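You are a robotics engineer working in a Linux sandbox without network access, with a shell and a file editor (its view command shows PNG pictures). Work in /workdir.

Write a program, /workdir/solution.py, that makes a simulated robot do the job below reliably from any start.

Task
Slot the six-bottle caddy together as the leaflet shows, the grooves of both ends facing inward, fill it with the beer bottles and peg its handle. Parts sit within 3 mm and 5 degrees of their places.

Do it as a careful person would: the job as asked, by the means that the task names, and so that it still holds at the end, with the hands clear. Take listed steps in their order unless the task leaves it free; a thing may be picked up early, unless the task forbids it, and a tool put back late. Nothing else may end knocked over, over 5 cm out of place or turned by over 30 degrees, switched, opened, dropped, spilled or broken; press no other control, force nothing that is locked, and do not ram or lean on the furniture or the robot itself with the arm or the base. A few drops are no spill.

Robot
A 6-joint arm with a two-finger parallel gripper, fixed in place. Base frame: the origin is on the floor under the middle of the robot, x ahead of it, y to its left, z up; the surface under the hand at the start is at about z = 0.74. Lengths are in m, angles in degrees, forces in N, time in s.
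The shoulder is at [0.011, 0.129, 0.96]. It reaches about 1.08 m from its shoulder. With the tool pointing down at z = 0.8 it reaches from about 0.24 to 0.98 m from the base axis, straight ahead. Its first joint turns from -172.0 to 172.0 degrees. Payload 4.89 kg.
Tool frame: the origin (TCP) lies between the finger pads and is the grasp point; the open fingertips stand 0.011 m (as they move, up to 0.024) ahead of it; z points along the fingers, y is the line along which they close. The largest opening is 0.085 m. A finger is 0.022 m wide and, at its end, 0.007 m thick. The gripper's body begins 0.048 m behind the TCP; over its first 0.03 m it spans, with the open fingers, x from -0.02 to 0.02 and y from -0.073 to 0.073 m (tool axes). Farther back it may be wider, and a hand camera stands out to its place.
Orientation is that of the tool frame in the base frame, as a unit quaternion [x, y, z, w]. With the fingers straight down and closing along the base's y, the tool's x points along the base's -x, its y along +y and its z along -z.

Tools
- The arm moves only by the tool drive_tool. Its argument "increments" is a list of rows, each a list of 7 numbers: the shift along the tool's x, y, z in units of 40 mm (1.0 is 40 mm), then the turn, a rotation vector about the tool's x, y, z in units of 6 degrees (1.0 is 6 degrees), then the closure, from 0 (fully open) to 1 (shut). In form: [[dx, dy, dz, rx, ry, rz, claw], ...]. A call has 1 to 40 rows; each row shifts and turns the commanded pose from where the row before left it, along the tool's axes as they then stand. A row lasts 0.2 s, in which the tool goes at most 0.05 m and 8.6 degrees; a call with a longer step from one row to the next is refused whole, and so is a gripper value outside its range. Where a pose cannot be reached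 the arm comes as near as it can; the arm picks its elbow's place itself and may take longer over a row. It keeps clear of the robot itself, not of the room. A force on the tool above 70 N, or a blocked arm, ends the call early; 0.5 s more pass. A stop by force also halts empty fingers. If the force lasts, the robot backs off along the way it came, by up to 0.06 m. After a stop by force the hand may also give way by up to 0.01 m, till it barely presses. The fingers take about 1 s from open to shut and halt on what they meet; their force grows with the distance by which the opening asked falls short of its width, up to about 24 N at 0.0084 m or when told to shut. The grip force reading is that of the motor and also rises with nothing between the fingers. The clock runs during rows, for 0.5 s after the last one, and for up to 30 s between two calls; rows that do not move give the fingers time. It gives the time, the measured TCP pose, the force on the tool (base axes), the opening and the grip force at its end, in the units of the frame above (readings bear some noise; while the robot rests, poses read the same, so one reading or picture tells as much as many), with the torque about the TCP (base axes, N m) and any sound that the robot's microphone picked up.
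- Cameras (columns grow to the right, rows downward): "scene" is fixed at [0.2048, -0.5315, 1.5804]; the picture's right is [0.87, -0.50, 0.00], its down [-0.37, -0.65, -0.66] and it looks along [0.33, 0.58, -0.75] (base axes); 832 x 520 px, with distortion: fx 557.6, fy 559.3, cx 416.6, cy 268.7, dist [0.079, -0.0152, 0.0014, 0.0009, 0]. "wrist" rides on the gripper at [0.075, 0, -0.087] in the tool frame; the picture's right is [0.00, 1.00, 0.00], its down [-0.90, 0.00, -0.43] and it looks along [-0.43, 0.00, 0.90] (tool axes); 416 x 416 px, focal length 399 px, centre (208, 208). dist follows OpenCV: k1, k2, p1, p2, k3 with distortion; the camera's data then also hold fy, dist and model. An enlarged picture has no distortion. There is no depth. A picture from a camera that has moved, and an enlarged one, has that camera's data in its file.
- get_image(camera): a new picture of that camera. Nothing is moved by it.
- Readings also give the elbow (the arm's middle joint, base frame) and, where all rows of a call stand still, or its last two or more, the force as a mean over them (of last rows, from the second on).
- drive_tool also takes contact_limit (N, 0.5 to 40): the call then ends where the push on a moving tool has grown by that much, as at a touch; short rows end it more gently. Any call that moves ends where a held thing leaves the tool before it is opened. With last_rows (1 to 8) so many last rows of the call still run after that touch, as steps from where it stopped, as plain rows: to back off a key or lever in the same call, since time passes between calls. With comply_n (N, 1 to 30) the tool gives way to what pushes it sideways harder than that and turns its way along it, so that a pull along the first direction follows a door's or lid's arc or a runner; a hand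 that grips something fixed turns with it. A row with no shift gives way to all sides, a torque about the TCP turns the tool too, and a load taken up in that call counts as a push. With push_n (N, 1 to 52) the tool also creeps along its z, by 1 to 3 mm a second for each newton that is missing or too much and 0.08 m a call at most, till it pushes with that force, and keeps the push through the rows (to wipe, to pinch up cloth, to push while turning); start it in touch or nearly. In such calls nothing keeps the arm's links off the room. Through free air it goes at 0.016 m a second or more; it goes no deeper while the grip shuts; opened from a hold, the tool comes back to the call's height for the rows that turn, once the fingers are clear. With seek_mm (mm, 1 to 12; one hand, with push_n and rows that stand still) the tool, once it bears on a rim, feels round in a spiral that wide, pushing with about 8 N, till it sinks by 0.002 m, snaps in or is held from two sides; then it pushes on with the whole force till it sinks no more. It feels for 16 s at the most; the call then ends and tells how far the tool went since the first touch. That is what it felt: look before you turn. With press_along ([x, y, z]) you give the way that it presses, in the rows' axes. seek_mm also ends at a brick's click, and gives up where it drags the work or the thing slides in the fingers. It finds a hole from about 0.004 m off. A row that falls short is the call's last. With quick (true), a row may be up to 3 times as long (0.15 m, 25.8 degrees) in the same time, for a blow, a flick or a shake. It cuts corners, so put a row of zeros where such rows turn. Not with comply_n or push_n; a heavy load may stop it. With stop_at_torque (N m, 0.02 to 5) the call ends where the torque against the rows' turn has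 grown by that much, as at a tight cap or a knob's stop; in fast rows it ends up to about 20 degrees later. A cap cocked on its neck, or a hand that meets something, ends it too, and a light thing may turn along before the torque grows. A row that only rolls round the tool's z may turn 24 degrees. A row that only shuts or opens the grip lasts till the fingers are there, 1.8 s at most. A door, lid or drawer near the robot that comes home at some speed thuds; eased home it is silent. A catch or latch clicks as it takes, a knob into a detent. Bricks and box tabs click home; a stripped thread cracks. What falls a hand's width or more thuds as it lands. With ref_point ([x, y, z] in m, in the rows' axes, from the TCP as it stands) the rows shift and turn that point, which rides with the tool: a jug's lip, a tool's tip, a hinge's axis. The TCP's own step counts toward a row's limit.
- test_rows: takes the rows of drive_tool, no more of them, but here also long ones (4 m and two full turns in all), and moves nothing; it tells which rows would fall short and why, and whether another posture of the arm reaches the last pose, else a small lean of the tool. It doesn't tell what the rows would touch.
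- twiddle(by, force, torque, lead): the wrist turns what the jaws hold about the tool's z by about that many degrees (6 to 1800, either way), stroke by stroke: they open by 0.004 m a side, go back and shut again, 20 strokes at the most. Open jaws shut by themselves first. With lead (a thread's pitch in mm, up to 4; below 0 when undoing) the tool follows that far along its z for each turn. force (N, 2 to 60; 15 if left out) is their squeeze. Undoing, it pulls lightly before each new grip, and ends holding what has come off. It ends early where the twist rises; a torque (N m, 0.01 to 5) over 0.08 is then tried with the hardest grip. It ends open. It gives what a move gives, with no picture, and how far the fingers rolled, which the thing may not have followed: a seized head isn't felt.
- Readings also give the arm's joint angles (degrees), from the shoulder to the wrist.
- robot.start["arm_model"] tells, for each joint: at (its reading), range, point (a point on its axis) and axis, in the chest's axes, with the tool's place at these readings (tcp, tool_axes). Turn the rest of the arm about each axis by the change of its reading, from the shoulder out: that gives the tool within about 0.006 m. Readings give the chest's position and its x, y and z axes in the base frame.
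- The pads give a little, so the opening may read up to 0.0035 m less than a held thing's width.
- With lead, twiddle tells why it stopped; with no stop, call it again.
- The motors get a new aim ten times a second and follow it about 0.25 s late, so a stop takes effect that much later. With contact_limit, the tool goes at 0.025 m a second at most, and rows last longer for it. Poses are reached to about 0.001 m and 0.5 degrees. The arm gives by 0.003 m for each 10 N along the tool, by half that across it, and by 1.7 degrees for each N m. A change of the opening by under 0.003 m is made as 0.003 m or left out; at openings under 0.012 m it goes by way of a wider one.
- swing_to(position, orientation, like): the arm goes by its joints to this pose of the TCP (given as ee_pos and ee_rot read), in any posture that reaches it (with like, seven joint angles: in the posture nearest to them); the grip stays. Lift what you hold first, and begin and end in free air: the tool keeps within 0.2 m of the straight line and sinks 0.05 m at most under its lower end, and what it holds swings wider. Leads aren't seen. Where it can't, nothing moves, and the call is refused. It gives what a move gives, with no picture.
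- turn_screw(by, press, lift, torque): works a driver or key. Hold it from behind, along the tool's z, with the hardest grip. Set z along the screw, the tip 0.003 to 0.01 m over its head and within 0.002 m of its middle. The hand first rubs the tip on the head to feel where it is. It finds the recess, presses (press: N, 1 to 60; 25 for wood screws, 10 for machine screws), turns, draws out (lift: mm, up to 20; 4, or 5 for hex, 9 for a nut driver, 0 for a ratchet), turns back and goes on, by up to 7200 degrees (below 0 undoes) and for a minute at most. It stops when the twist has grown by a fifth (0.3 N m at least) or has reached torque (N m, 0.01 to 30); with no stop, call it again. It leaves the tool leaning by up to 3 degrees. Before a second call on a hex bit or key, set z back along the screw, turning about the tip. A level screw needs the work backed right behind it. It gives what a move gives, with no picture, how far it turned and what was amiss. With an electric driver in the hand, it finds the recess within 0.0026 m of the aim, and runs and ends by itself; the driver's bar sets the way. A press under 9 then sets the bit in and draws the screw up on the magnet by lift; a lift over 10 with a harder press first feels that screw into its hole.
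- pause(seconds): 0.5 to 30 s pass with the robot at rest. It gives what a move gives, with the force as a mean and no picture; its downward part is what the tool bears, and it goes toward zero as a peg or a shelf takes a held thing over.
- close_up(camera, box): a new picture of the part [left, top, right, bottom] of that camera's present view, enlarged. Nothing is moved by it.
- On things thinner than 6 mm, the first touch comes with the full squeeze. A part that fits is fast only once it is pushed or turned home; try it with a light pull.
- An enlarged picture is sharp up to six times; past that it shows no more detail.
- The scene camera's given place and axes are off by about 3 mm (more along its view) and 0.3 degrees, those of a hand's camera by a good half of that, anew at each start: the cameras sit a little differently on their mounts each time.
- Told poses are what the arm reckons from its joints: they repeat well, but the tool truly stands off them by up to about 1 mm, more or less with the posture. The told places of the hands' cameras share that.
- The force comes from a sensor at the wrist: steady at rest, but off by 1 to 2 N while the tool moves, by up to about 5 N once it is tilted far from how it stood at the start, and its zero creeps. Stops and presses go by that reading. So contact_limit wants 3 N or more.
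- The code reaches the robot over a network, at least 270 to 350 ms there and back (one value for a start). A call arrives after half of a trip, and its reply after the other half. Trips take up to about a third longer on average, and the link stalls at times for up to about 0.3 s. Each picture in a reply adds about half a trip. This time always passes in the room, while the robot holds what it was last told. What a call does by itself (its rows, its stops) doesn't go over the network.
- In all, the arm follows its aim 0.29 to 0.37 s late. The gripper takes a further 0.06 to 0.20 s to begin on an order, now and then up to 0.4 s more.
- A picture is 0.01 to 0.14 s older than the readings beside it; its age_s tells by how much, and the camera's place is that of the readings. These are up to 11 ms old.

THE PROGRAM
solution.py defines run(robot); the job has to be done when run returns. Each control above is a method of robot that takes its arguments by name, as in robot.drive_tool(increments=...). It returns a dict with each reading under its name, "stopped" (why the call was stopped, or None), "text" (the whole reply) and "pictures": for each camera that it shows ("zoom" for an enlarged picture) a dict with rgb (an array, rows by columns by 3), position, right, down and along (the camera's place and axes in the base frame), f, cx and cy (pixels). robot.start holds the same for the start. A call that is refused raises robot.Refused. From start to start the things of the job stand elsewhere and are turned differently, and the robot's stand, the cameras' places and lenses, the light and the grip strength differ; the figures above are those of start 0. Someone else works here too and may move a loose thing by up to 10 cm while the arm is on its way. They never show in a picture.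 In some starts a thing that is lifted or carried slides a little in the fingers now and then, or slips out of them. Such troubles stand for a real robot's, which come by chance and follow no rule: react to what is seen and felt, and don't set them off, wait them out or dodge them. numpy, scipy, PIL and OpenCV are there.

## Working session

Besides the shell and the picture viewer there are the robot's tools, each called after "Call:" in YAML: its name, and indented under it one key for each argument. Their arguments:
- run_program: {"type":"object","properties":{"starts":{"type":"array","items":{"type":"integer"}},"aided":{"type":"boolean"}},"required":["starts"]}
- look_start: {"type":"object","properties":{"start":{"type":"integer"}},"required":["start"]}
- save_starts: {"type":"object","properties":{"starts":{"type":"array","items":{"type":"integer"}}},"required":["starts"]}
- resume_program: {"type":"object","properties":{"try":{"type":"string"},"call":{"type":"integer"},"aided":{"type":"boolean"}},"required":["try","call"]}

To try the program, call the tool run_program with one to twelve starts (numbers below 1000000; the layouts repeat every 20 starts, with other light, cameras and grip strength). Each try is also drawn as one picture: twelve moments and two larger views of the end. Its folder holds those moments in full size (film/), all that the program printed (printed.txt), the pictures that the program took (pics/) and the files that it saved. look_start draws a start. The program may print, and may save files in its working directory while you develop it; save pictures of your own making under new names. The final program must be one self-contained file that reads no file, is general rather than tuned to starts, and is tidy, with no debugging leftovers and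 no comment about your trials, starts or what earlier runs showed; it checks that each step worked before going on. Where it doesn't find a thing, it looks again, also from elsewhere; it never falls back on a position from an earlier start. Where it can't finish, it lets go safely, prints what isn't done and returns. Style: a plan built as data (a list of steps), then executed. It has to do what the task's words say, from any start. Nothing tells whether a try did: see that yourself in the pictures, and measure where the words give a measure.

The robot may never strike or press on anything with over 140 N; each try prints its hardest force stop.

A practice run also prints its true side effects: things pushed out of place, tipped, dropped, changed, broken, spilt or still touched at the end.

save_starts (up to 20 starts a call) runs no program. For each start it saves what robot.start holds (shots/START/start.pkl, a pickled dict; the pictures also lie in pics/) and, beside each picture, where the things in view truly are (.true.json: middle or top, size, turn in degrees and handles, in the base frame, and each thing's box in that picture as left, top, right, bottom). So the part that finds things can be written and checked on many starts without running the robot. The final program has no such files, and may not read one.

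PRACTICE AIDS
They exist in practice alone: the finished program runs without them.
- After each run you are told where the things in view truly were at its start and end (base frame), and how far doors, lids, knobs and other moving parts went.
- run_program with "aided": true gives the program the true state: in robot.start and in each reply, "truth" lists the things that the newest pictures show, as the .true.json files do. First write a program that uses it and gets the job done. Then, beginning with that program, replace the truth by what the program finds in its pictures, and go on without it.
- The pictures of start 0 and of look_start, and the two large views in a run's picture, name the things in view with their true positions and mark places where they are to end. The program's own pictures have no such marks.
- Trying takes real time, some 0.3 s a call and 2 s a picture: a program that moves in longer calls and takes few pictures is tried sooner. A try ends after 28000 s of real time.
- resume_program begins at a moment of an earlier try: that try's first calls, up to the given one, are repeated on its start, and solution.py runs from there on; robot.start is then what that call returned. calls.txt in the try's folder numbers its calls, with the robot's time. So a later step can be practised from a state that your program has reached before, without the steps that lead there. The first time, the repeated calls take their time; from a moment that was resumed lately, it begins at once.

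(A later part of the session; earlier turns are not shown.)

```bash
cd /workdir && cat src/c_vision.py; cat src/f_parts.py
```

```text
# ---------------------------------------------------------------- pictures

class View:
    """One picture with the pose that the robot tells for its camera."""

    def __init__(self, picture):
        self.rgb = np.asarray(picture["rgb"])
        self.f, self.centre = picture["f"], np.array([picture["cx"], picture["cy"]])
        axes = np.column_stack([picture[k] for k in ("right", "down", "along")])
        self.told = np.eye(4)
        self.told[:3, :3] = Rotation.from_matrix(axes).as_matrix()
        self.told[:3, 3] = np.array(picture["position"]) * 1000
        self.camera, self.tool, self.subject, self.blockers = self.told, None, None, []
        self.size = np.array(self.rgb.shape[1::-1])
        self.tone = cv2.GaussianBlur(np.sqrt(self.rgb.astype(np.float32) + 8), (0, 0), 0.7)
        self.layers = [self.tone]

    def since(self, earlier):
        """This view without the edges that an earlier picture of the same place has too."""
        view = copy(self)
        view.layers = [self.tone] + ([self.tone - earlier.tone] if earlier else [])
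        return view

    def pixels(self, local):
        return self.centre + self.f * local[..., :2] / np.maximum(local[..., 2:], 1.0)

    def project(self, points):
        return self.pixels(apply(inverse(self.camera), points))

    def inside(self, pixels, margin=4):
        return np.all((pixels > margin) & (pixels < self.size - margin), axis=-1)

    def sample(self, pixels, image=None):
        """The picture's values on a 2-d grid of pixels."""
        grid = (pixels - 0.5).astype(np.float32)
        return cv2.remap(self.tone if image is None else image, grid[..., 0], grid[..., 1],
                         cv2.INTER_LINEAR, borderMode=cv2.BORDER_REPLICATE)


def hidden(points, eye, bodies, margin):
    """Which points lie behind one of the bodies, (shape, pose) pairs, seen from eye, by more than the margin."""
    result = np.zeros(len(points), bool)
    for shape, T in bodies:
        inv = inverse(T)
        start, ray = apply(inv, points), apply(inv, eye) - apply(inv, points)
        for planes in shape.solids:
            depth = start @ planes[:, :3].T + planes[:, 3] + margin
            rate = ray @ planes[:, :3].T
            cut = -depth / np.where(np.abs(rate) < 1e-9, 1e-9, rate)
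            enter = np.where(rate < 0, cut, 0).max(1)
            leave = np.where(rate >= 0, cut, 1).min(1)
            result |= np.maximum(enter, 0) < np.minimum(leave, 1)
    return result


def visible_edges(view, shape, T, blockers, spacing=5):
    """The edge points that the view shows, with their pixels, pixel normals, mm per pixel, weights and tangents."""
    local = inverse(view.camera) @ T
    scale = max(np.linalg.norm(local[:3, 3]), 150.0) / view.f
    points, tangents, counts = shape.outline(spacing * scale, inverse(local)[:3, 3])
    seen = apply(local, points)
    pixels = view.pixels(seen)
    along = view.pixels(apply(local, points + tangents)) - pixels
    scales = seen[:, 2] / view.f
    weights = 0.5 / np.sqrt(np.maximum(counts, 3)) / ((0.12 + 3e-4 * seen[:, 2]) ** 2 + (0.35 * scales) ** 2)
    keep = view.inside(pixels) & (seen[:, 2] > 20) & (np.linalg.norm(along, axis=1) * scales > 0.25)
    for bodies, margin in (([(shape, T)], 1.1), ([*blockers, *view.blockers], 0.2)):
        keep[keep] = ~hidden(apply(T, points[keep]), view.camera[:3, 3], bodies, margin)
    normals = unit(along[keep])[:, ::-1] * [-1, 1]
    return points[keep], pixels[keep], normals, scales[keep], weights[keep], tangents[keep]


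def find_edges(view, pixels, normals, reach):
    """The offset along each normal of the likeliest picture edge within reach, and its strength."""
    step = max(0.5, reach.max() / 40)
    count = int(np.ceil((reach.max() + 2) / step))
    offsets = np.arange(-count, count + 1) * step
    tangents = np.column_stack([normals[:, 1], -normals[:, 0]])
    line = pixels[:, None] + offsets[None, :, None] * normals[:, None]
    profiles = np.mean([[view.sample(line + s * tangents[:, None], layer) for layer in view.layers]
                        for s in (-3, -1.5, 0, 1.5, 3)], axis=0)
    slope = np.linalg.norm(profiles[:, :, 2:] - profiles[:, :, :-2], axis=3).min(0) / (2 * step)
    left, mid, right = slope[:, :-2], slope[:, 1:-1], slope[:, 2:]
    offsets = offsets[2:-2]
    near = np.exp(-1.5 * (offsets / reach[:, None]) ** 2) * (np.abs(offsets) <= reach[:, None])
    score = np.where((mid >= left) & (mid > right), np.sqrt(mid) * near, 0)
    rows, best = np.arange(len(pixels)), score.argmax(1)
    a, b, c = left[rows, best], mid[rows, best], right[rows, best]
    fine = np.clip(0.5 * (a - c) / np.minimum(a - 2 * b + c, -1e-6), -0.5, 0.5)
    return offsets[best] + fine * step, np.where(score[rows, best] > 0, b, 0)


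@dataclass
class Fit:
    """Fitted values and how sure they are; for each sighting, the edge points in view and those that agree."""
    values: np.ndarray
    spread: np.ndarray
    shown: np.ndarray
    agreed: np.ndarray
    pose: np.ndarray = None

    def support(self, which=slice(None)):
        return self.agreed[which].sum() / (self.shown[which].sum() + 3)

    def merit(self):
        return self.agreed.sum() * self.support()


def adjust(sightings, blockers, sigmas, reaches):
    """Finds the values that lay model edges on picture edges.

    A sighting is (view, shape, place); place(values) is the shape's pose as that view sees it.
    sigmas tell how far each value may be from zero, reaches how far (mm) each round looks.
    """
    sigmas = np.array(sigmas, float)
    free = np.flatnonzero(sigmas > 0)
    values, spread = np.zeros(len(sigmas)), sigmas.copy()
    for reach in reaches:
        found = []
        for k, (view, shape, place) in enumerate(sightings):
            fellows = [(s, at(values)) for v, s, at in sightings if v.rgb is view.rgb and at is not place]
            points, pixels, normals, scales, weights, _ = visible_edges(view, shape, place(values), [*blockers, *fellows])
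            if len(points):
                offsets, strength = find_edges(view, pixels, normals, np.maximum(reach / scales, 1.5))
                goal = (pixels * normals).sum(1) + offsets
                found.append((view, place, points, normals, goal, scales, weights, strength, np.full(len(goal), k)))
        if not found:
            return Fit(values, spread, np.zeros(len(sightings)), np.zeros(len(sightings)))

        def misses(v):
            return np.concatenate([((view.project(apply(place(v), points)) * normals).sum(1) - goal) * scales
                                   for view, place, points, normals, goal, scales, *_ in found])

        scales, weights, strength, owner = (np.concatenate([f[k] for f in found]) for k in (5, 6, 7, 8))
        trust = np.clip((strength - 0.04) / 0.2, 0, 1)
        noise = np.hypot(0.15, 0.35 * scales)
        miss = misses(values)
        slopes = np.column_stack([(misses(values + 0.01 * np.eye(len(values))[k]) - miss) / 0.01 for k in free])
        change = np.zeros(len(free))
        for width in (1.0, 0.6, 0.4, 0.3, 0.3, 0.3):
            rest = miss + slopes @ change
            weight = weights * trust / (1 + (rest / np.maximum(width * reach, noise)) ** 2) ** 2
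            normal = slopes.T @ (slopes * weight[:, None]) + np.diag(sigmas[free] ** -2)
            change = -np.linalg.solve(normal, slopes.T @ (weight * miss) + values[free] / sigmas[free] ** 2)
        values[free] += change
    spread[free] = np.sqrt(np.diag(np.linalg.inv(normal)))
    agree = (np.abs(miss + slopes @ change) < np.hypot(0.5, 0.8 * scales)) * np.clip(2 * trust, 0, 1)
    return Fit(values, spread, *(np.bincount(owner, w, len(sightings)) for w in (np.ones(len(owner)), agree)))


NEAR, WIDE = (3.5, 2.5, 1.5, 1, 0.8), (8, 5, 3, 2, 1.2, 0.8)
FLAT = (6, 6, 0.5, 0, 0, 3)


def fit_pose(views, shape, guess, sigmas, blockers=(), reaches=NEAR, pivot=None):
    """The pose near guess at which the shape matches the views; sigmas are in the pivot's axes, or in level ones."""
    def place(values):
        return about_frame(levelled(guess) if pivot is None else pivot, values) @ guess

    fit = adjust([(view, shape, place) for view in views], blockers, sigmas, reaches)
    fit.pose = place(fit.values)
    return fit


def evidence(views, shape, T, blockers):
    """The share of the shape's edges that the views show plainly, along that one of its axes that has the least."""
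    shown, plain = np.zeros(3), np.zeros(3)
    for view in views:
        points, pixels, normals, scales, _, tangents = visible_edges(view, shape, T, blockers)
        if len(points):
            offsets, strength = find_edges(view, pixels, normals, np.maximum(1.2 / scales, 1.5))
            near = np.abs(offsets * scales) < np.hypot(0.7, scales)
            axes = np.abs(tangents).argmax(1)
            shown += np.bincount(axes, minlength=3)
            plain += np.bincount(axes, near * np.clip((strength - 0.1) / 0.15, 0, 1), 3)
    return (plain / (shown + 1))[shown >= min(np.median(shown), 20)].min()


def edge_directions(layers, blur):
    """How strongly and in which direction edges run that all layers have, as doubled-angle vectors."""
    slopes = np.array([[cv2.Sobel(layer, -1, k, 1 - k, scale=0.125) for k in (0, 1)] for layer in layers])
    (xx, xy), (_, yy) = np.einsum("aijk,bijk->abij", slopes[0], slopes[0])
    energy = (slopes ** 2).sum((1, 4)).min(0)
    weight = energy / (energy + 0.06) / (xx + yy + 1e-6)
    return cv2.GaussianBlur(np.dstack([(yy - xx) * weight, -2 * xy * weight]), (0, 0), blur)


def apart(shape, poses, distance, count):
    """The first few of the poses that lie well apart."""
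    chosen = []
    for T in poses:
        if all(travel(shape, T, other) > distance for other in chosen):
            chosen.append(T)
        if len(chosen) == count:
            break
    return chosen


def scour(views, shape, guess, spans, sigmas, blockers=(), pivot=None):
    """Fits of the shape at the likeliest poses within those spans of guess, which are taken like the sigmas."""
    pivot, rng, models = levelled(guess) if pivot is None else pivot, np.random.default_rng(0), []
    for view in views:
        points, _, _, scales, _, tangents = visible_edges(view, shape, guess, blockers, 8)
        if len(points):
            field = edge_directions(view.layers, 1.1 / scales.mean())
            models.append((view, np.stack([points, points + tangents]), field))
    tries = np.zeros((1, 6))
    for share in (1, 0.15, 0.05):
        jitter = rng.uniform(-share, share, (6000, 6)) * spans
        tries = np.r_[tries, np.clip(rng.choice(tries, len(jitter)) + jitter, -np.array(spans), spans)]
        turns, moves = Rotation.from_rotvec(np.radians(tries[:, 3:])), np.tile(np.eye(4), (len(tries), 1, 1))
        moves[:, :3, :3], moves[:, :3, 3] = turns.as_matrix(), turns.apply(tries[:, :3])
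        poses, scores = pivot @ moves @ inverse(pivot) @ guess, np.zeros(len(tries))
        for view, points, field in models:
            local = inverse(view.camera) @ poses
            here, ahead = view.pixels(points[:, None] @ local[:, :3, :3].transpose(0, 2, 1) + local[:, None, :3, 3])
            angle = 2 * np.arctan2(*np.moveaxis(ahead - here, 2, 0))
            scores += (view.sample(here, field) * np.dstack([np.cos(angle), np.sin(angle)])).sum((1, 2))
        order = np.argsort(-scores)[:150]
        tries = tries[order]
    return [fit_pose(views, shape, T, sigmas, blockers, NEAR[1:], pivot) for T in apart(shape, poses[order], 2, 4)]


def likeliest(*arguments):
    return max(scour(*arguments), key=Fit.merit)


def edge_field(view, xs, ys, z, cell):
    """The edge directions on the level z, on a grid."""
    fine = [(v[:, None] + np.array([-1, 1]) * cell / 4).ravel().astype(np.float32) for v in (xs, ys)]
    to_camera = inverse(view.camera).astype(np.float32)
    pixels = view.pixels(fine[0][:, None, None] * to_camera[:3, 0] + fine[1][None, :, None] * to_camera[:3, 1]
                         + z * to_camera[:3, 2] + to_camera[:3, 3])
    field = edge_directions([view.sample(pixels, layer) for layer in view.layers], 1.2) * view.inside(pixels)[..., None]
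    return cv2.resize(field, (len(ys), len(xs)), interpolation=cv2.INTER_AREA)


def search(views, shape, stances, xs, ys, cell, count, possible=None):
    """The poses, out of the stances moved anywhere within xs and ys, at which the views best show the shape."""
    pad = int(max(np.abs(apply(T, shape.skin)[:, :2]).max() for T in stances) / cell) + 2
    grid = [np.arange(low - pad * cell, high + (pad + 1) * cell, cell) for low, high in (xs, ys)]
    rows, columns = (len(g) - 2 * pad for g in grid)
    middle = np.array([np.mean(xs), np.mean(ys), 0])
    fields, found = {}, []
    for stance in stances:
        score, T = np.zeros((rows, columns), np.float32), shifted(stance, middle)
        for view in views:
            eye = view.camera[:3, 3]
            points, tangents, _ = shape.outline(2.5 * cell, apply(inverse(T), eye))
            chosen = np.linspace(0, len(points) - 1, min(len(points), 160)).astype(int)
            points, tangents = apply(T, points[chosen]), tangents[chosen] @ T[:3, :3].T
            keep = ~hidden(points, eye, [(shape, T)], 1.1)
            for point, tangent in zip(points[keep], tangents[keep]):
                level = round(point[2] / cell) * cell
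                if (view, level) not in fields:
                    fields[view, level] = cv2.split(edge_field(view, *grid, level, cell))
                slant = (point - eye) / (point[2] - eye[2])
                i, j = np.clip(np.round((point - middle + slant * (level - point[2]))[:2] / cell).astype(int) + pad,
                               0, 2 * pad)
                angle = 2 * np.arctan2(*(tangent - slant * tangent[2])[1::-1])
                for field, share in zip(fields[view, level], (np.cos(angle), np.sin(angle))):
                    cv2.scaleAdd(field[i:i + rows, j:j + columns], share, score, score)
        peaks = np.argwhere(score == cv2.dilate(score, np.ones((7, 7))))
        for i, j in peaks[np.argsort(-score[tuple(peaks.T)])[:count]]:
            found.append((score[i, j], shifted(stance, [grid[0][i + pad], grid[1][j + pad], 0])))
    poses = (T for _, T in sorted(found, key=first, reverse=True)[:40 * count] if not possible or possible(T))
    return apart(shape, poses, 4 * cell, count)


def travel(shape, A, B):
    """The farthest that any point of the shape lies apart between two poses."""
    return np.linalg.norm(apply(A, shape.skin) - apply(B, shape.skin), axis=1).max()


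def spot(views, shape, stances, xs, ys, cell, blockers=(), count=4, possible=None):
    """Fits of the shape at the likeliest places within xs and ys, the best first."""
    fits = []
    for T in search(views, shape, stances, xs, ys, cell, count, possible):
        finer = [pose(yaw=turn) @ shifted(T, -T[:3, 3] * [1, 1, 0]) for turn in range(-3, 4)]
        T, = search(views, shape, finer, about(3 * cell, T[0, 3]), about(3 * cell, T[1, 3]), 2, 1)
        fits.append(fit_pose(views, shape, T, (6, 6, 3, 0, 0, 3), blockers))
        fits[-1].pose[2, 3] = T[2, 3]
    return sorted(fits, key=Fit.merit, reverse=True)


def reddish(view, distance):
    """The pixels of narrow things, about that far away, that are more wine-red than what surrounds them."""
    red = cv2.GaussianBlur(np.log(view.tone) @ np.float32([1.4, -2.4, 1]), (0, 0), 0.5 * view.f / distance)
    wide, narrow = (cv2.getStructuringElement(cv2.MORPH_ELLIPSE, (int(mm * view.f / distance) | 1,) * 2) for mm in (22, 4))
    return cv2.morphologyEx(np.uint8(cv2.morphologyEx(red, cv2.MORPH_TOPHAT, wide) > 0.05), cv2.MORPH_OPEN, narrow)


def rays(view, pixels):
    return unit(np.c_[(pixels - view.centre) / view.f, np.ones(len(pixels))]) @ view.camera[:3, :3].T


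def overlap(view, mask, shape, T):
    """How well the shape at T and the mask's pixels round it cover each other, from 0 to 1."""
    eye, outline = view.camera[:3, 3], view.project(apply(T, shape.skin))
    margin = 0.3 * np.ptp(outline, axis=0).max()
    pixels = np.mgrid[0:1:40j, 0:1:40j].reshape(2, -1).T * (np.ptp(outline, axis=0) + 2 * margin) + outline.min(0) - margin
    covered = hidden(eye + 2000 * rays(view, pixels), eye, [(shape, T)], 0)
    marked = (view.sample(pixels[None], mask)[0] > 0) & view.inside(pixels)
    return (covered & marked).sum() / (covered | marked).sum()


def spot_reddish(view, shape, stances, possible):
    """The possible poses, out of the stances moved anywhere, of a small reddish shape; the likeliest first."""
    eye, found = view.camera[:3, 3], []
    distance = (stances[0][2, 3] - eye[2]) / view.camera[2, 2]
    mask, middles = reddish(view, distance), [apply(T, shape.skin).mean(0) for T in stances]
    _, _, stats, centres = cv2.connectedComponentsWithStats(mask)
    areas = stats[:, cv2.CC_STAT_AREA] * (distance / view.f) ** 2
    for ray in rays(view, centres + 0.5)[(areas > 70) & (areas < 900)]:
        poses = (shifted(T, eye + ray * (middle[2] - eye[2]) / ray[2] - middle) for T, middle in zip(stances, middles))
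        found += sorted(((overlap(view, mask, shape, T), T) for T in poses if possible(T)), key=first)[-1:]
    return [T for score, T in sorted(found, key=first, reverse=True) if score > 0.45]
# ---------------------------------------------------------------- the parts

UPRIGHT, LYING, ON_FACE = np.eye(4), motion([0, 0, 0, 0, 90, 0]), motion([0, 0, 0, 90, 0, 0])
OVER_EDGE = motion([0, 0, 0, 65, 0, 0]), motion([0, 0, 0, 115, 0, 0])  # a board between a tray's rim and the table
ROUND, LEANS = tuple(range(0, 360, 30)), (0, -15, 15, -28, 28)


@dataclass(eq=False)
class Kind:
    """How one kind of part is handled."""
    name: str
    shape: Shape
    widths: tuple            # between pads that close along its x, y or z
    margin: float            # by which the fingers are wider as they come and go
    grips: list              # tool poses in the part's frame, the best first
    tips: np.ndarray         # its leading corners
    turns: tuple = (0, 180)  # turns about z that leave the part the same
    lift: float = 16         # takes it clear of its tray
    push: float = 5          # seats it, in N
    slack: float = 10        # by which it may seem short of its seat and yet be past every edge
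    fallen: tuple = (UPRIGHT,)
    heavy: bool = False      # it would swing in the fingers if it were lifted lying
    side_holds: list = ()    # grips for shifting it where it lies awkwardly

    def width(self, grip):
        return self.widths[np.abs(grip[:3, 1]).argmax()]

    def opening(self, grip):
        return self.width(grip) + (self.margin if abs(grip[2, 1]) < 0.7 else 8)

    def turned(self, T):
        return [T @ pose(yaw=turn) for turn in self.turns]

    def is_round(self):
        return self.turns is ROUND

    def rests(self):
        """The poses, with its middle over the origin, in which a stray part can rest and still be taken."""
        step = 15 if self.shape is PEG else 5
        poses = [pose(yaw=a) @ T for T in self.fallen for a in range(0, 360 // len(self.turns) if T is UPRIGHT else 360, step)]
        skins = (apply(T, self.shape.skin) for T in poses)
        return [shifted(T, -np.r_[skin.mean(0)[:2], skin[:, 2].min()]) for T, skin in zip(poses, skins)]

    def way_out(self, T):
        """The poses that take the part clear from T; a heavy one that lies is first stood on its foot."""
        poses, lying = [T], T[2, 2] < 0.9
        if lying and self.heavy:
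            foot = pose(*apply(T, self.tips).mean(0)[:2], apply(T, self.shape.skin)[:, 2].min())
            turn = unit(np.cross(T[:3, 2], UP)) * np.degrees(np.arccos(T[2, 2]))
            poses = [about_frame(foot, [0, 0, 0, *turn * share]) @ T for share in np.linspace(0, 1, 24)]
        return poses[1:] + between(poses[-1], shifted(poses[-1], (UP if lying else T[:3, 2]) * self.lift), 4)


def grips(x, depth, leans, yaws=(0,), beyond=0):
    """Tool poses with the fingertips that deep below the part's origin, or so far beyond."""
    return [along(tool_pose([x, 0, -depth], yaw, lean), z=beyond - fingertip(10)) for lean in leans for yaw in yaws]


def corner_grips(x, z, width, yaws=(0,)):
    """Tool poses that take a lying part there with the pads' lowest corners; they lean the other way once it is upright."""
    return [pose(yaw=yaw) @ along(tool_pose([x, 0, z], 0, lean), x=11, z=-fingertip(width))
            for lean in (45, 55, 35, 65) for yaw in yaws]


def corners(xs, ys, z):
    return np.array(list(product(xs, ys, [z])), float)


def board(name, shape, thickness, height, margin, grips, half, tilts=(), **handling):
    """A kind of board; where it lies on a face it can be held by its long edges."""
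    holds = [inverse(ON_FACE) @ tool_pose([x, height / 2, z + fingertip(height)], yaw)
             for z in (1.5 - thickness / 2, 0) for x in (0, -20, 20) for yaw in (0, 180)]
    return Kind(name, shape, (0, thickness, height), margin, grips, corners(about(half), [0], -height),
                fallen=(ON_FACE, UPRIGHT, *tilts), side_holds=holds, **handling)


ENDS = Kind("end", END, (12, 50, 0), 22,
            grips(0, 42 - END_TOP, (*LEANS, -40, 40), (90, -90)) + corner_grips(4.5, HOLE_Z, 50, (0, 180)),
            corners([0], about(45), -TENON), (0,), 26, 10, 7.5, (LYING, inverse(LYING)), heavy=True)
MAPLE, RED = (board(name, SLAT, 6, 28, 16, grips(-28, 15, LEANS[:4]) + grips(-28, 10, (0,)), 100)
              for name in ("maple slat", "red slat"))
LONG = board("long divider", LONG_DIVIDER, 9, 66, 12, grips(15, 24, (0,)) + grips(15, 11, (0,)), 93, OVER_EDGE,
             push=8, slack=4)
SHORT = board("short divider", SHORT_DIVIDER, 9, 60, 9, grips(20, 12, (-25,)) + grips(-20, 12, (25,)), 40, OVER_EDGE)
BOTTLES = Kind("bottle", BOTTLE, (26.5, 26.5, 0), 21.5, grips(0, 22, LEANS) + grips(0, 5, (45, -45, 60, -60), beyond=12),
               corners([0], [0], -166), ROUND, 14, 8, fallen=(UPRIGHT, LYING), heavy=True)
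HANDLES = Kind("handle", HANDLE, (0, 14.6, 0), 11.4, grips(-22, 15, (25, 12, 0)) + grips(-22, 15, (0, -15), (180,)),
               corners([HANDLE_HALF], [0], -HANDLE_HEIGHT / 2), lift=20)
PEGS = Kind("peg", PEG, (13, 13, 0), 15, grips(0, 10, (0,)) + corner_grips(5, -7, 10),
            corners([0], [0], -43.5), ROUND, 26, 12, 7.5, (UPRIGHT, LYING),
            side_holds=[along(tool_pose([5, 0, -22], 0, lean), x=-11, z=-fingertip(10)) @ pose(yaw=turn)
                        for lean in (92, 105, 120) for turn in (0, 180)])
SECOND_HOLDS = grips(HANDLE_HALF - 65, 15, (0, -15, 15), (180,)) + grips(HANDLE_HALF - 65, 15, (15, 0))

# What each tray holds, in the frame of the middle of its top.
BOARD_TRAY = ([(MAPLE, pose(41, y, SLAT_RISE)) for y in range(-102, 69, 34)]
              + [(LONG, pose(-138, 0, 57, 90)), (SHORT, pose(-94, -73, 51, 90)), (SHORT, pose(-94, 73, 51, 90)),
                 (ENDS, pose(59, 118, 0, -90))])
BOTTLE_TRAY = ([(BOTTLES, pose(x, y, 160)) for y in (18, -58) for x in (-101, -1, 99)]
               + [(PEGS, pose(x, 78, 28)) for x in (-51, 49)]
               + [(HANDLES, pose(-1, 121, 29)), (ENDS, pose(59, -126, 0, 90))])


def assembly(members):
    """One shape out of (shape, pose) pairs."""
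    whole = Shape()
    for shape, T in members:
        whole.add(shape, T)
    return whole
```

```bash
cd /workdir && grep -n "step\|STEP" runs/051_start151/log.txt | tail -8; tail -60 runs/051_start151/log.txt | cut -c1-260
```

```text
537:STEP 14 bottle call 456 real 966 cpu 97
576:STEP 15 bottle call 490 real 1023 cpu 101
615:STEP 16 bottle call 521 real 1076 cpu 106
656:STEP 17 bottle call 555 real 1143 cpu 111
702:STEP 18 handle, first end call 590 real 1211 cpu 117
743:STEP 19 handle, second end call 627 real 1299 cpu 125
796:STEP 20 peg call 677 real 1414 cpu 138
850:STEP 21 peg call 733 real 1550 cpu 167
  fit [732, 733] [ 0.18 -0.03  0.13 -0.02 -0.01  0.01] [ 0.07 -0.04 -0.    0.03  0.09  0.04] [-0.05  0.01 -0.01 -0.03 -0.19  0.02] [ 1.5  -0.15  0.01  0.    0.    0.  ] sup [0.75 0.8  0.9  0.82 0.   0.89 0.51 0.5 ] [246 457 108 167   0 231  24  35] 0.5s
  placed [ 1.74 -0.02  0.02  0.    0.    0.  ] floor [760.82  34.5  758.36  -0.01  -0.02  83.82]
STEP 21 peg call 733 real 1550 cpu 167
  choose [ 669.07 -181.55  788.25] grip [0] roll 1
   d734 t1549 r22 [ 668.6 -181.9  846.1] F [ 0.2 -0.3 -1.1] M [-0.02  0.    0.02] w27.8    
  fit [735, 736] [0.31 1.03 0.18 0.01 0.   0.  ] sup [0.95 0.69] [ 56 282] 0.1s
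  fit [735, 736] [ 0.32  1.03  0.19  0.01 -0.    0.01] sup [0.95 0.7 ] [ 56 283] 0.1s
  fit [737] [-1.43  0.63 -0.    0.    0.    0.  ] sup [0.23] [56] 0.0s
TROUBLE 737 Missing('the peg is not where it was')
   d740 t1553 r1 [ 668.6 -181.9  846.4] F [ 0.1 -0.1 -1.2] M [-0.02 -0.    0.02] w27.8    
   d741 t1558 r19 [ 642.7 -260.4 1169.3] F [ 0.2 -0.1 -1.4] M [-0.03  0.    0.01] w27.8    
  fit [742, 743] sup [0.97 0.98] [157 225] 0.1s
  fit [742, 743] sup [0.97 0.98] [157 225] 0.1s
  fit [742, 743] sup [0.97 0.98] [157 225] 0.1s
  fit [742, 743] sup [0.69 0.57] [153 223] 0.1s
   d744 t1565 r19 [ 669.  -185.2  934.1] F [ 0.2 -0.3 -1. ] M [-0.03 -0.02  0.01] w27.8    
   d746 t1573 r30 [ 667.7 -181.   934.4] F [-0.3 -0.4 -1.3] M [-0.03 -0.01  0.01] w27.8    
  confirm [745, 747] [ 667.85 -178.31  781.89   -7.49   -2.87    3.8 ] [0.34 0.47] 0.06
   d748 t1578 r16 [ 627.4 -182.2 1034.3] F [ 0.5 -0.3 -1.4] M [-0.01 -0.   -0.  ] w27.8    
   d750 t1587 r20 [ 942.4 -282.5  901. ] F [ 0.2 -1.4 -0.9] M [-0.07  0.    0.01] w27.8    
   d752 t1593 r23 [ 536.7 -119.  1034.5] F [ 0.6 -0.4 -1.4] M [-0.02 -0.01  0.  ] w27.8    
   d754 t1599 r8 [ 679.   -61.3 1034.4] F [-0.4 -0.8 -1.7] M [-0.05 -0.01  0.  ] w27.8    
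   d756 t1608 r18 [ 668.  -152.5  919.2] F [ 0.1 -1.1 -1.5] M [-0.05  0.01  0.02] w27.8    
   d758 t1614 r20 [ 636.8 -109.8  913.4] F [ 0.2 -1.4 -2. ] M [-0.03  0.01  0.02] w27.8    
  confirm [757, 759] [ 706.35 -107.93  783.79    0.      0.     23.  ] [0.62 0.72] 0.37
   d760 t1619 r17 [ 478.  -259.4 1034.4] F [ 0.6 -0.5 -1.4] M [-0.01 -0.    0.01] w27.8    
   d762 t1626 r19 [ 594.  -451.8  912.3] F [ 0.5 -0.7 -1.2] M [-0.02 -0.01  0.01] w27.8    
   d764 t1634 r32 [ 593.5 -446.9  912.3] F [ 0.5 -0.7 -1. ] M [-0.03 -0.    0.  ] w27.8    
  confirm [763, 765] [ 598.53 -467.75  746.6    63.04   73.06  -63.04] [0.95 0.92] 0.90
  choose [ 598.53 -467.75  746.6 ] grip [1] roll 17
   d766 t1641 r23 [ 602.9 -501.6  796.9] F [-0.2 -0.1 -1. ] M [-0.11  0.01 -0.02] w27.8    
  fit [767] [-0.76 -0.51 -0.05  0.    0.   -0.14] sup [0.91] [62] 0.0s
   d768 t1645 r9 [ 598.5 -470.3  765.2] F [ 0.1 -0.1 -1.5] M [-0.12 -0.   -0.01] w27.8 {'contact_limit': 6}   
  fit [769] [-0.02 -0.25 -0.08  0.    0.    0.13] sup [0.94] [64] 0.0s
   d770 t1647 r1 [ 598.4 -470.6  765.5] F [ 0.2 -0.4 -0.4] M [ 0.    0.02 -0.01] w12.9    
   d771 t1649 r7 [ 598.5 -470.4  790.8] F [-0.1 -0.4 -2.1] M [-0.13 -0.   -0.04] w12.9    
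   d773 t1658 r38 [ 745.2 -143.4 1054. ] F [-0.1 -0.2 -1.8] M [-0.12 -0.03 -0.05] w12.9    
   d774 t1660 r5 [ 752.2 -103.6 1043.5] F [-0.1  0.3 -1.2] M [-0.12 -0.01 -0.03] w12.9    
  fit [775, 776] [ 1.71 -0.85  0.04 -0.01  0.04  0.31] [ 0.04  0.02  0.   -0.    0.08  0.03] [-0.09  0.31 -0.   -0.11 -0.64 -0.04] [-0.07  0.51 -0.04  0.02 -0.15 -0.01] sup [0.65 0.82 0.84 0.6  0.83 0.91 0.86 0.44] [200 397  91  89  81 231  39   6] 0.4s
  fit [775, 776] [ 1.69 -0.89  0.07 -0.01  0.04  0.31] [ 0.05  0.03  0.   -0.    0.13  0.03] [-0.09  0.32 -0.   -0.12 -0.66 -0.04] [-0.14  0.51 -0.09  0.01 -0.15 -0.01] sup [0.63 0.83 0.82 0.66 0.83 0.91 0.83 0.56] [200 397  91  89  81 231  39   6] 0.6s
   d777 t1666 r11 [ 746.6 -103.6 1007.2] F [ 0.4 -0.6 -1.4] M [-0.13 -0.   -0.02] w12.9    
  fit [778, 779] [-0.4   0.35  0.34  0.02  0.01 -0.19] [ 0.02  0.04 -0.   -0.    0.05  0.01] [ 0.03 -0.01  0.01  0.03  0.05  0.02] [ 0.51 -0.62  0.03  0.    0.01  0.32] [ 0.05 -0.3  -0.25 -0.01 -0.17  0.  ] sup [0.58 0.77 0.   0.72 0.74 0.95 0.84 0.   0.85 0. 
  fit [778, 779] [-0.4   0.36  0.35  0.02  0.01 -0.18] [ 0.02  0.04  0.   -0.    0.05  0.01] [ 0.03 -0.01  0.01  0.03  0.04  0.02] [ 0.53 -0.62  0.03  0.    0.01  0.32] [ 0.05 -0.29 -0.24 -0.01 -0.16  0.  ] sup [0.56 0.78 0.17 0.69 0.74 0.95 0.84 0.   0.85 0. 
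   d780 t1671 r6 [ 748.  -101.6  996.4] F [-0.3 -0.3 -1.7] M [-0.13  0.01 -0.04] w12.9    
   d781 t1673 r4 [ 747.2 -102.4  996.2] F [-0.1 -0.2 -1.8] M [-0.13  0.01 -0.03] w12.9    
  align 781 [-0.04  0.16 -0.04]
   d782 t1675 r2 [ 746.8 -102.4  988.2] F [-0.1 -0.4 -1.6] M [-0.12 -0.01 -0.02] w12.9    
   d783 t1676 r2 [ 747.1 -102.4  982.4] F [ 0.  -0.4 -1.7] M [-0.12 -0.   -0.01] w12.9    
  feel [] level 15.5 left 6.7 miss [-0.25  0.15  6.68] felt [0. 0. 0. 0. 0. 0.]
   d784 t1678 r8 [ 747.2 -102.9  976.6] F [ 0.1 -0.9  0.3] M [ 0.11 -0.04 -0.05] w12.9 {'contact_limit': 12} stopped in row 8: the force on the tool changed by as much a {'stopped in row 8': "the force on the tool changed by as much as was asked; the commanded
  advance 0.0 -> 0.9
   d785 t1680 r1 [ 746.2 -102.4  975.7] F [ 0.  -0.7 -1.7] M [-0.13  0.01 -0.02] w28.1    
   d786 t1682 r6 [ 743.1 -134.5 1007. ] F [-0.1 -0.3 -2.3] M [-0.13  0.03 -0.03] w28.1    
  fit [787, 788] [-0.46 -0.08  0.59 -0.    0.02 -0.1 ] [ 0.   -0.02  0.    0.01 -0.01 -0.  ] [-0.03 -0.21 -0.01  0.07 -0.15 -0.01] [ 0.75  0.18  0.1  -0.    0.   -0.  ] sup [0.57 0.82 0.73 0.55 0.82 0.89 0.86 0.  ] [ 98 273  41   8 163 102  48   0] 0.4s
  fit [787, 788] [-0.39 -0.08  0.59  0.    0.01 -0.12] [ 0.   -0.03  0.    0.01 -0.01 -0.  ] [-0.02 -0.2  -0.    0.07 -0.16 -0.04] [ 0.73  0.2   0.11 -0.    0.   -0.  ] sup [0.55 0.83 0.73 0.55 0.82 0.89 0.86 0.  ] [ 98 273  41   8 163 102  48   0] 0.5s
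  placed [ 0.07  0.3   0.09 -0.    0.   -0.  ] floor [761.48  35.28 758.84  -0.02   0.01  83.84]
END call 788 real 1679 cpu 189
   d789 t1686 r1 [ 743.2 -134.5 1007. ] F [-0.1 -0.3 -2.5] M [-0.14  0.02 -0.04] w28.1    
   d790 t1695 r38 [ 405.7  242.  1149. ] F [ 0.8 -0.1 -1.5] M [-0.02 -0.   -0.  ] w28.1    
   d791 t1696 r3 [ 380.5  249.3 1148.7] F [ 0.6 -0.8 -1.2] M [-0.02 -0.01  0.01] w28.1    
```

```bash
cd /workdir && sed -n 743,852p runs/051_start151/log.txt | cut -c1-240; cat /tmp/v.py
```

```text
STEP 19 handle, second end call 627 real 1299 cpu 125
   d628 t1283 r19 [ 740.1  -44.2 1213.6] F [ 0.3 -0.2 -1.3] M [-0.02 -0.01  0.01] w25.9    
   d630 t1289 r24 [ 738.2   20.  1212.4] F [ 0.4 -0.3 -1. ] M [-0.03 -0.02  0.01] w25.9    
   d632 t1298 r33 [ 774.5  -43.8 1212.4] F [ 0.4  0.4 -1.1] M [-0.03  0.    0.01] w25.9    
  handle [629, 631, 633] [-101.4    -0.81    0.17    0.05    0.12    0.1 ] [0.7  0.63 0.69] [0.2  5.21]
   d634 t1308 r38 [ 758.1   -2.2 1185.6] F [ 0.5 -0.1 -1.3] M [-0.01 -0.01  0.03] w25.9    
   d635 t1311 r8 [ 759.    -2.5 1000.1] F [ 0.2  0.  -0.8] M [-0.02 -0.01  0.02] w25.9    
  fit [636, 637] [-0.06  0.22  0.1  -0.04  0.   -0.23] [ 0.05  0.   -0.01  0.02  0.18  0.04] [ 0.01 -0.12  0.    0.02 -0.05  0.01] sup [0.78 0.67 0.   0.83 0.75 0.8 ] [309 568   0 190  82 191] 0.4s
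  fit [636, 637] [-0.06  0.22  0.11 -0.04  0.01 -0.25] [ 0.05  0.01 -0.01  0.02  0.18  0.04] [ 0.01 -0.13  0.01  0.02 -0.06  0.02] sup [0.78 0.67 0.   0.84 0.73 0.79] [308 568   0 190  82 192] 0.5s
   d638 t1315 r2 [758.   -1.7 998.9] F [ 0.7 -0.1 -1.1] M [-0.02 -0.03  0.01] w25.9    
  fit [639] [-0.11  0.16  0.    0.   -0.01 -0.03] sup [0.93] [147] 0.1s
   d640 t1318 r10 [758.3  -3.1 953.7] F [ 0.7  0.3 -0.9] M [-0.02 -0.02  0.01] w25.9 {'contact_limit': 6}   
  fit [641] [ 0.38  0.17  0.    0.    0.   -0.14] sup [0.85] [142] 0.0s
   d642 t1321 r1 [758.3  -3.  953.8] F [ 0.5  0.2 -0.8] M [-0.02 -0.01  0.02] w15.2    
  fit [643, 644] [ 0.97 -0.03  0.07 -0.05  0.02  0.2 ] [ 0.08  0.03 -0.01  0.02  0.58  0.04] [-0.12  0.07  0.   -0.04 -0.52 -0.02] [ 0.04  0.68 -0.    0.   -0.18 -0.15] sup [0.76 0.96 0.   0.9  0.54 0.91 0.87 0.82] [207 331   0 180  51 192 
   d645 t1325 r4 [757.3  -3.1 954.3] F [ 0.6 -0.2 -1.7] M [ 0.01 -0.01  0.01] w15.2    
   d646 t1326 r4 [758.1  -3.5 955. ] F [ 0.2  0.  -2.5] M [ 0.08  0.04 -0.02] w14.8    
  align 647 [-0.41 -0.32 -0.47]
   d648 t1331 r16 [764.8  60.6 954.9] F [ 0.2 -0.1 -1.9] M [ 0.02  0.05 -0.06] w14.8 {'contact_limit': 4.0}   
  advance 39.0 -> 38.2
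  fit [649, 650] [-0.85 -0.34 -0.31 -0.04  0.    0.02] [ 0.01 -0.06 -0.01  0.03 -0.02 -0.  ] [-0.02  0.06 -0.01 -0.03 -0.08  0.04] [ 0.12  0.54 -0.09 -0.   -0.46 -0.12] sup [0.73 0.95 0.92 0.84 0.   0.91 0.92 0.76] [132 328 102 138   0 218 
  fit [649, 650] [-0.87 -0.35 -0.32 -0.04  0.    0.02] [ 0.01 -0.06 -0.01  0.03 -0.02 -0.01] [-0.02  0.06 -0.01 -0.03 -0.08  0.04] [ 0.12  0.54 -0.1  -0.   -0.47 -0.12] sup [0.73 0.95 0.92 0.86 0.   0.91 0.92 0.76] [132 328 103 138   0 218 
   d651 t1336 r5 [764.1  58.8 954.7] F [ 0.3 -0.4 -1.2] M [ 0.01 -0.02  0.01] w14.8    
   d652 t1338 r4 [764.4  59.  954.3] F [ 0.3  0.1 -1.2] M [-0.01 -0.01  0.02] w14.8    
  align 652 [ 0.16  0.2  -0.23]
   d653 t1339 r2 [765.1  66.9 955. ] F [ 0.4 -0.4 -1.2] M [ 0.   -0.01  0.  ] w14.8    
   d654 t1341 r1 [764.9  68.2 954.7] F [ 0.6 -0.2 -1.1] M [ 0.01 -0.04  0.  ] w14.8    
   d655 t1342 r1 [765.7  69.4 954.4] F [-0.2 -0.4 -1.3] M [-0.01  0.13 -0.04] w14.8    
   d656 t1343 r1 [765.5  70.9 954.3] F [ 0.8 -0.4 -1.8] M [ 0.01 -0.03  0.  ] w14.8    
   d657 t1344 r1 [765.8  73.  954. ] F [ 0.5 -0.3 -1.3] M [-0.   -0.03  0.01] w14.8    
   d658 t1345 r1 [766.1  73.9 954.2] F [-0.4 -0.2 -1.1] M [-0.03  0.18 -0.02] w14.8    
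   d659 t1347 r1 [766.   75.4 953.8] F [ 0.5 -0.5 -1. ] M [ 0.01 -0.03  0.  ] w14.8    
   d660 t1348 r1 [766.2  77.3 954.7] F [ 0.5 -0.2 -1.4] M [ 0.01 -0.02  0.01] w14.8    
   d661 t1349 r1 [766.8  78.1 954.4] F [ 0.  -0.2 -1.5] M [ 0.    0.08 -0.01] w14.8    
   d662 t1350 r1 [766.5  79.5 954.1] F [ 0.4 -0.2 -1.2] M [ 0.01 -0.03  0.01] w14.8    
   d663 t1352 r1 [766.9  81.9 953.8] F [ 0.3 -0.4 -1.3] M [ 0.01 -0.02  0.  ] w14.8    
  feel [] level 34.0 left 15.8 miss [-15.8    0.15  -0.73] felt [0. 0. 0. 0. 0. 0.]
   d664 t1354 r6 [768.3  97.3 954.3] F [ 0.5 -0.1 -1.2] M [ 0.02 -0.03  0.01] w14.8 {'contact_limit': 5}   
  advance 0.0 -> 0.3
  fit [665, 666] [-0.11  0.23 -0.19 -0.05 -0.    0.01] [ 0.03 -0.03 -0.    0.04  0.   -0.01] [-0.03  0.07 -0.01 -0.03 -0.2   0.02] [ 0.52  0.42  0.05 -0.   -0.6  -0.11] sup [0.74 0.94 0.95 0.83 0.   0.89 0.9  0.69] [105 338 204 133   0 245 
  fit [665, 666] [-0.11  0.24 -0.19 -0.05 -0.    0.  ] [ 0.03 -0.03 -0.    0.04 -0.   -0.  ] [-0.04  0.08 -0.01 -0.03 -0.2   0.02] [ 0.51  0.47  0.05 -0.   -0.62 -0.1 ] sup [0.75 0.95 0.95 0.81 0.   0.89 0.92 0.7 ] [105 338 204 133   0 245 
  holes [ 1.   -0.49] [[-0.02 -0.    0.99]]
   d667 t1359 r4 [768.5  97.4 953.9] F [ 0.1 -0.1 -1.4] M [-0.01  0.01 -0.02] w14.8    
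  align 667 [ 0.27 -0.13  0.65]
   d668 t1360 r1 [768.5  97.3 953.9] F [ 0.6  0.2 -1.2] M [-0.02 -0.03  0.01] w25.9    
   d669 t1363 r6 [768.2  97.4 998.8] F [ 0.5  0.3 -1.8] M [-0.02 -0.02  0.  ] w25.9    
   d670 t1371 r38 [ 742.5    2.3 1211.7] F [ 0.7  0.4 -1.2] M [-0.02  0.02 -0.01] w25.9    
   d672 t1377 r23 [ 743.1   64.6 1211. ] F [ 0.3 -0.2 -1.4] M [-0.02 -0.02  0.  ] w25.9    
   d674 t1386 r33 [ 779.1    2.  1211.2] F [ 0.4  0.3 -1.8] M [-0.03 -0.01  0.01] w25.9    
  handle [671, 673, 675] [-0.59 -0.29  2.43  0.14 -1.01  0.17] [0.7  0.76 0.7 ] [0.16 0.21]
  fit [676, 677] [ 0.17 -0.51 -0.19 -0.06  0.01 -0.18] [ 0.06 -0.02 -0.01  0.02  0.54  0.05] [-0.01  0.01 -0.   -0.03  0.04  0.01] [-0.21  0.38 -0.01  0.    0.   -0.09] sup [0.63 0.96 0.89 0.92 0.88 0.9  0.56 0.52] [356 341 120 175  78 245 
  fit [676, 677] [ 0.17 -0.52 -0.21 -0.07  0.01 -0.17] [ 0.06 -0.01 -0.01  0.02  0.53  0.05] [-0.01  0.01 -0.   -0.03  0.03  0.01] [-0.21  0.4  -0.02  0.   -0.   -0.09] sup [0.63 0.97 0.89 0.92 0.89 0.9  0.56 0.53] [354 341 120 175  78 245 
  holes [0.34 0.26] [-0.8   0.1   1.79  0.15 -1.01  0.08]
STEP 20 peg call 677 real 1414 cpu 138
  choose [ 771.39 -181.91  787.94] grip [0] roll 5
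   d678 t1400 r38 [ 772.2 -183.   845.4] F [ 0.6  0.  -1.1] M [-0.04 -0.    0.01] w25.9    
  fit [679, 680] [ 0.09  1.19  0.34  0.01 -0.01 -0.13] sup [0.97 0.75] [ 89 293] 0.1s
  fit [681] [0.26 0.69 0.   0.   0.   0.  ] sup [0.18] [56] 0.0s
TROUBLE 681 Missing('the peg is not where it was')
   d684 t1404 r1 [ 772.2 -183.   845.7] F [ 0.6  0.  -1. ] M [-0.03  0.01  0.02] w25.9    
   d685 t1409 r21 [ 645.1 -259.6 1169.3] F [ 0.8  0.2 -1.6] M [-0. -0.  0.] w25.9    
  fit [686, 687] sup [0.88 0.97] [158 227] 0.1s
  fit [686, 687] sup [0.55 0.64] [159 225] 0.1s
  fit [686, 687] sup [0.89 0.97] [158 227] 0.1s
  fit [686, 687] sup [0.89 0.97] [158 227] 0.1s
   d688 t1416 r19 [ 768.  -185.4  934.4] F [ 0.5  0.2 -1.2] M [-0.02 -0.01  0.02] w25.9    
   d690 t1424 r30 [ 767.2 -180.8  935.3] F [ 0.6 -0.1 -1.2] M [-0.02 -0.01  0.02] w25.9    
  confirm [689, 691] [ 765.75 -180.42  787.     -5.7    -6.84    0.86] [0.39 0.46] 0.10
   d692 t1429 r16 [ 728.6 -183.5 1033.5] F [ 0.9  0.2 -1.6] M [-0.02 -0.02 -0.  ] w25.9    
   d694 t1434 r6 [ 819.5 -118.7 1034.4] F [ 0.4 -0.3 -1.7] M [-0.03 -0.02  0.01] w25.9    
   d696 t1444 r18 [ 911.3 -259.6  919.3] F [ 0.4 -0.7 -1.3] M [-0.06  0.01  0.  ] w25.9    
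   d698 t1450 r20 [ 879.3 -217.3  913.2] F [ 0.2 -1.  -1.7] M [-0.02  0.03  0.01] w25.9    
  confirm [697, 699] [ 955.62 -214.81  783.76    0.      0.     23.  ] [0.64 0.65] 0.45
   d700 t1455 r17 [ 678.5  -60.8 1034.3] F [ 0.7 -0.1 -1.9] M [-0.   -0.02 -0.  ] w25.9    
   d702 t1465 r20 [ 820.6 -359.6 1002.1] F [ 0.5 -1.  -1.4] M [-0.07  0.    0.01] w25.9    
   d704 t1473 r21 [ 536.6 -119.  1034. ] F [ 0.8 -0.4 -1.4] M [-0.01 -0.02 -0.  ] w25.9    
   d706 t1482 r22 [ 761.8 -501.6 1002. ] F [ 0.3 -1.  -1.4] M [-0.06  0.01  0.02] w25.9    
   d708 t1488 r12 [ 792.8 -413.6  930. ] F [ 0.  -0.3 -0.9] M [-0.02 -0.03  0.01] w25.9    
   d710 t1496 r30 [ 792.2 -409.3  930. ] F [ 0.1 -0.1 -1.1] M [-0.02 -0.02  0.  ] w25.9    
  confirm [709, 711] [ 792.69 -412.69  784.01    0.      0.      7.  ] [0.94 0.95] 0.89
  choose [ 792.69 -412.69  784.01] grip [0] roll 14
   d712 t1499 r5 [ 792.5 -413.8  841.7] F [ 0.3 -0.2 -0.8] M [-0.02 -0.    0.  ] w25.9    
  fit [713] [ 0.24 -0.23 -0.03  0.    0.    0.  ] sup [0.95] [56] 0.0s
   d714 t1503 r10 [ 792.4 -414.4  796.6] F [ 0.4  0.  -0.8] M [-0.02 -0.01  0.  ] w25.9 {'contact_limit': 6}   
  fit [715] [ 0.22 -0.15 -0.14  0.    0.    0.  ] sup [0.91] [62] 0.0s
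   d716 t1505 r1 [ 792.4 -414.4  796.9] F [ 0.2 -0.1 -0.5] M [-0.02 -0.01  0.01] w12.9    
   d717 t1508 r7 [ 792.3 -414.4  822.5] F [ 0.4 -0.2 -1.9] M [-0.02 -0.01 -0.01] w12.9    
   d719 t1517 r38 [ 772.7  147.9 1037. ] F [ 0.2  0.  -1. ] M [-0.03 -0.01  0.01] w12.9    
   d720 t1518 r1 [ 774.5  147.1 1038.4] F [ 0.2  0.1 -1.4] M [-0.04 -0.   -0.  ] w12.9    
  fit [721, 722] [-0.39  0.56 -0.47 -0.03 -0.    0.03] [-0.03  0.01 -0.01  0.01 -0.03  0.04] [ 0.01  0.   -0.   -0.02 -0.01  0.03] [-0.31  0.56  0.05  0.04 -0.02  0.  ] sup [0.77 0.77 0.83 0.91 0.   0.91 0.9  0.24] [182 416 141 153   0 208 
  SLID 721 show [ -9.88  13.64 -20.02]
  fit [721, 722] [-0.02  0.01 -0.39 -0.03  0.    0.01] [-0.04 -0.   -0.01 -0.    0.01  0.02] [-0.02 -0.   -0.   -0.02 -0.16 -0.  ] [-0.05 -0.   -0.01  0.01 -0.01 -0.  ] sup [0.76 0.83 0.83 0.92 0.   0.93 0.84 0.56] [183 415 143 153   0 208 
   d723 t1526 r22 [ 773.5  147.6 1037.9] F [ 0.2  0.5 -0.8] M [-0.04 -0.03 -0.01] w12.9    
  fit [724, 725] [ 0.28  0.6   0.02 -0.04 -0.    0.06] [ 0.08 -0.   -0.    0.03  0.14  0.07] [-0.04  0.01 -0.01 -0.02 -0.19  0.03] [-0.6  -0.26 -0.    0.   -0.   -0.48] [ 0.12 -0.47  0.   -0.02 -0.08  0.  ] sup [0.68 0.94 0.86 0.87 0.   0.9
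  fit [724, 725] [ 0.39  0.57 -0.   -0.04  0.01  0.14] [ 0.08  0.05 -0.    0.02  0.16  0.07] [-0.04  0.02 -0.01 -0.02 -0.17  0.01] [ 0.02  0.79 -0.01  0.    0.   -0.02] [ 0.35 -0.46 -0.03 -0.02 -0.11  0.  ] sup [0.67 0.94 0.85 0.88 0.   0.9
   d726 t1532 r6 [ 773.6  146.  1027. ] F [ 0.3  0.8 -1.1] M [-0.04  0.   -0.  ] w12.9    
  align 726 [ 0.19 -0.25  0.22]
   d727 t1533 r2 [ 773.6  146.1 1018.9] F [-0.1  0.6 -0.8] M [-0.03 -0.01 -0.  ] w12.9    
   d728 t1534 r2 [ 773.5  146.1 1013.1] F [ 0.3  0.5 -1. ] M [-0.02 -0.02  0.  ] w12.9    
  feel [] level 15.5 left 6.8 miss [ 0.01 -0.5   6.82] felt [0. 0. 0. 0. 0. 0.]
   d729 t1537 r8 [774.2 146.9 998.2] F [ 0.1  0.6 -0.8] M [-0.04 -0.02  0.  ] w12.9 {'contact_limit': 12}   
  advance 0.0 -> -8.1
   d730 t1539 r1 [774.2 146.9 998.2] F [-0.1  0.6 -0.8] M [-0.04 -0.02  0.01] w27.8   {'heard': 'thud'} 
   d731 t1541 r6 [ 787.5  140.  1040.7] F [ 0.   0.8 -1.8] M [-0.04  0.   -0.02] w27.8    
  fit [732, 733] [ 0.14 -0.04  0.11 -0.02 -0.01 -0.01] [ 0.08 -0.06 -0.01  0.03  0.08  0.02] [-0.05  0.01 -0.01 -0.03 -0.19  0.02] [ 1.43 -0.14  0.01  0.    0.    0.  ] sup [0.73 0.8  0.9  0.81 0.   0.89 0.5  0.55] [247 458 108 167   0 234 
  fit [732, 733] [ 0.18 -0.03  0.13 -0.02 -0.01  0.01] [ 0.07 -0.04 -0.    0.03  0.09  0.04] [-0.05  0.01 -0.01 -0.03 -0.19  0.02] [ 1.5  -0.15  0.01  0.    0.    0.  ] sup [0.75 0.8  0.9  0.82 0.   0.89 0.51 0.5 ] [246 457 108 167   0 231 
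  placed [ 1.74 -0.02  0.02  0.    0.    0.  ] floor [760.82  34.5  758.36  -0.01  -0.02  83.82]
STEP 21 peg call 733 real 1550 cpu 167
  choose [ 669.07 -181.55  788.25] grip [0] roll 1
   d734 t1549 r22 [ 668.6 -181.9  846.1] F [ 0.2 -0.3 -1.1] M [-0.02  0.    0.02] w27.8    
import sys; sys.path.insert(0,'/workdir/dev')
exec(open('/workdir/dev/lib.py').read())
ims=[]
for a in sys.argv[1:]:
    run,ns=a.split(':'); P=pictures(run)
    for k in ns.split(','):
        k=min(n for n in P if n>=int(k)); im=cv2.resize(getview(P[k]).rgb,(400,400)); cv2.putText(im,str(k),(4,16),0,.5,(0,255,255)); ims.append(im)
write('p',grid(ims,min(4,len(ims))))
```

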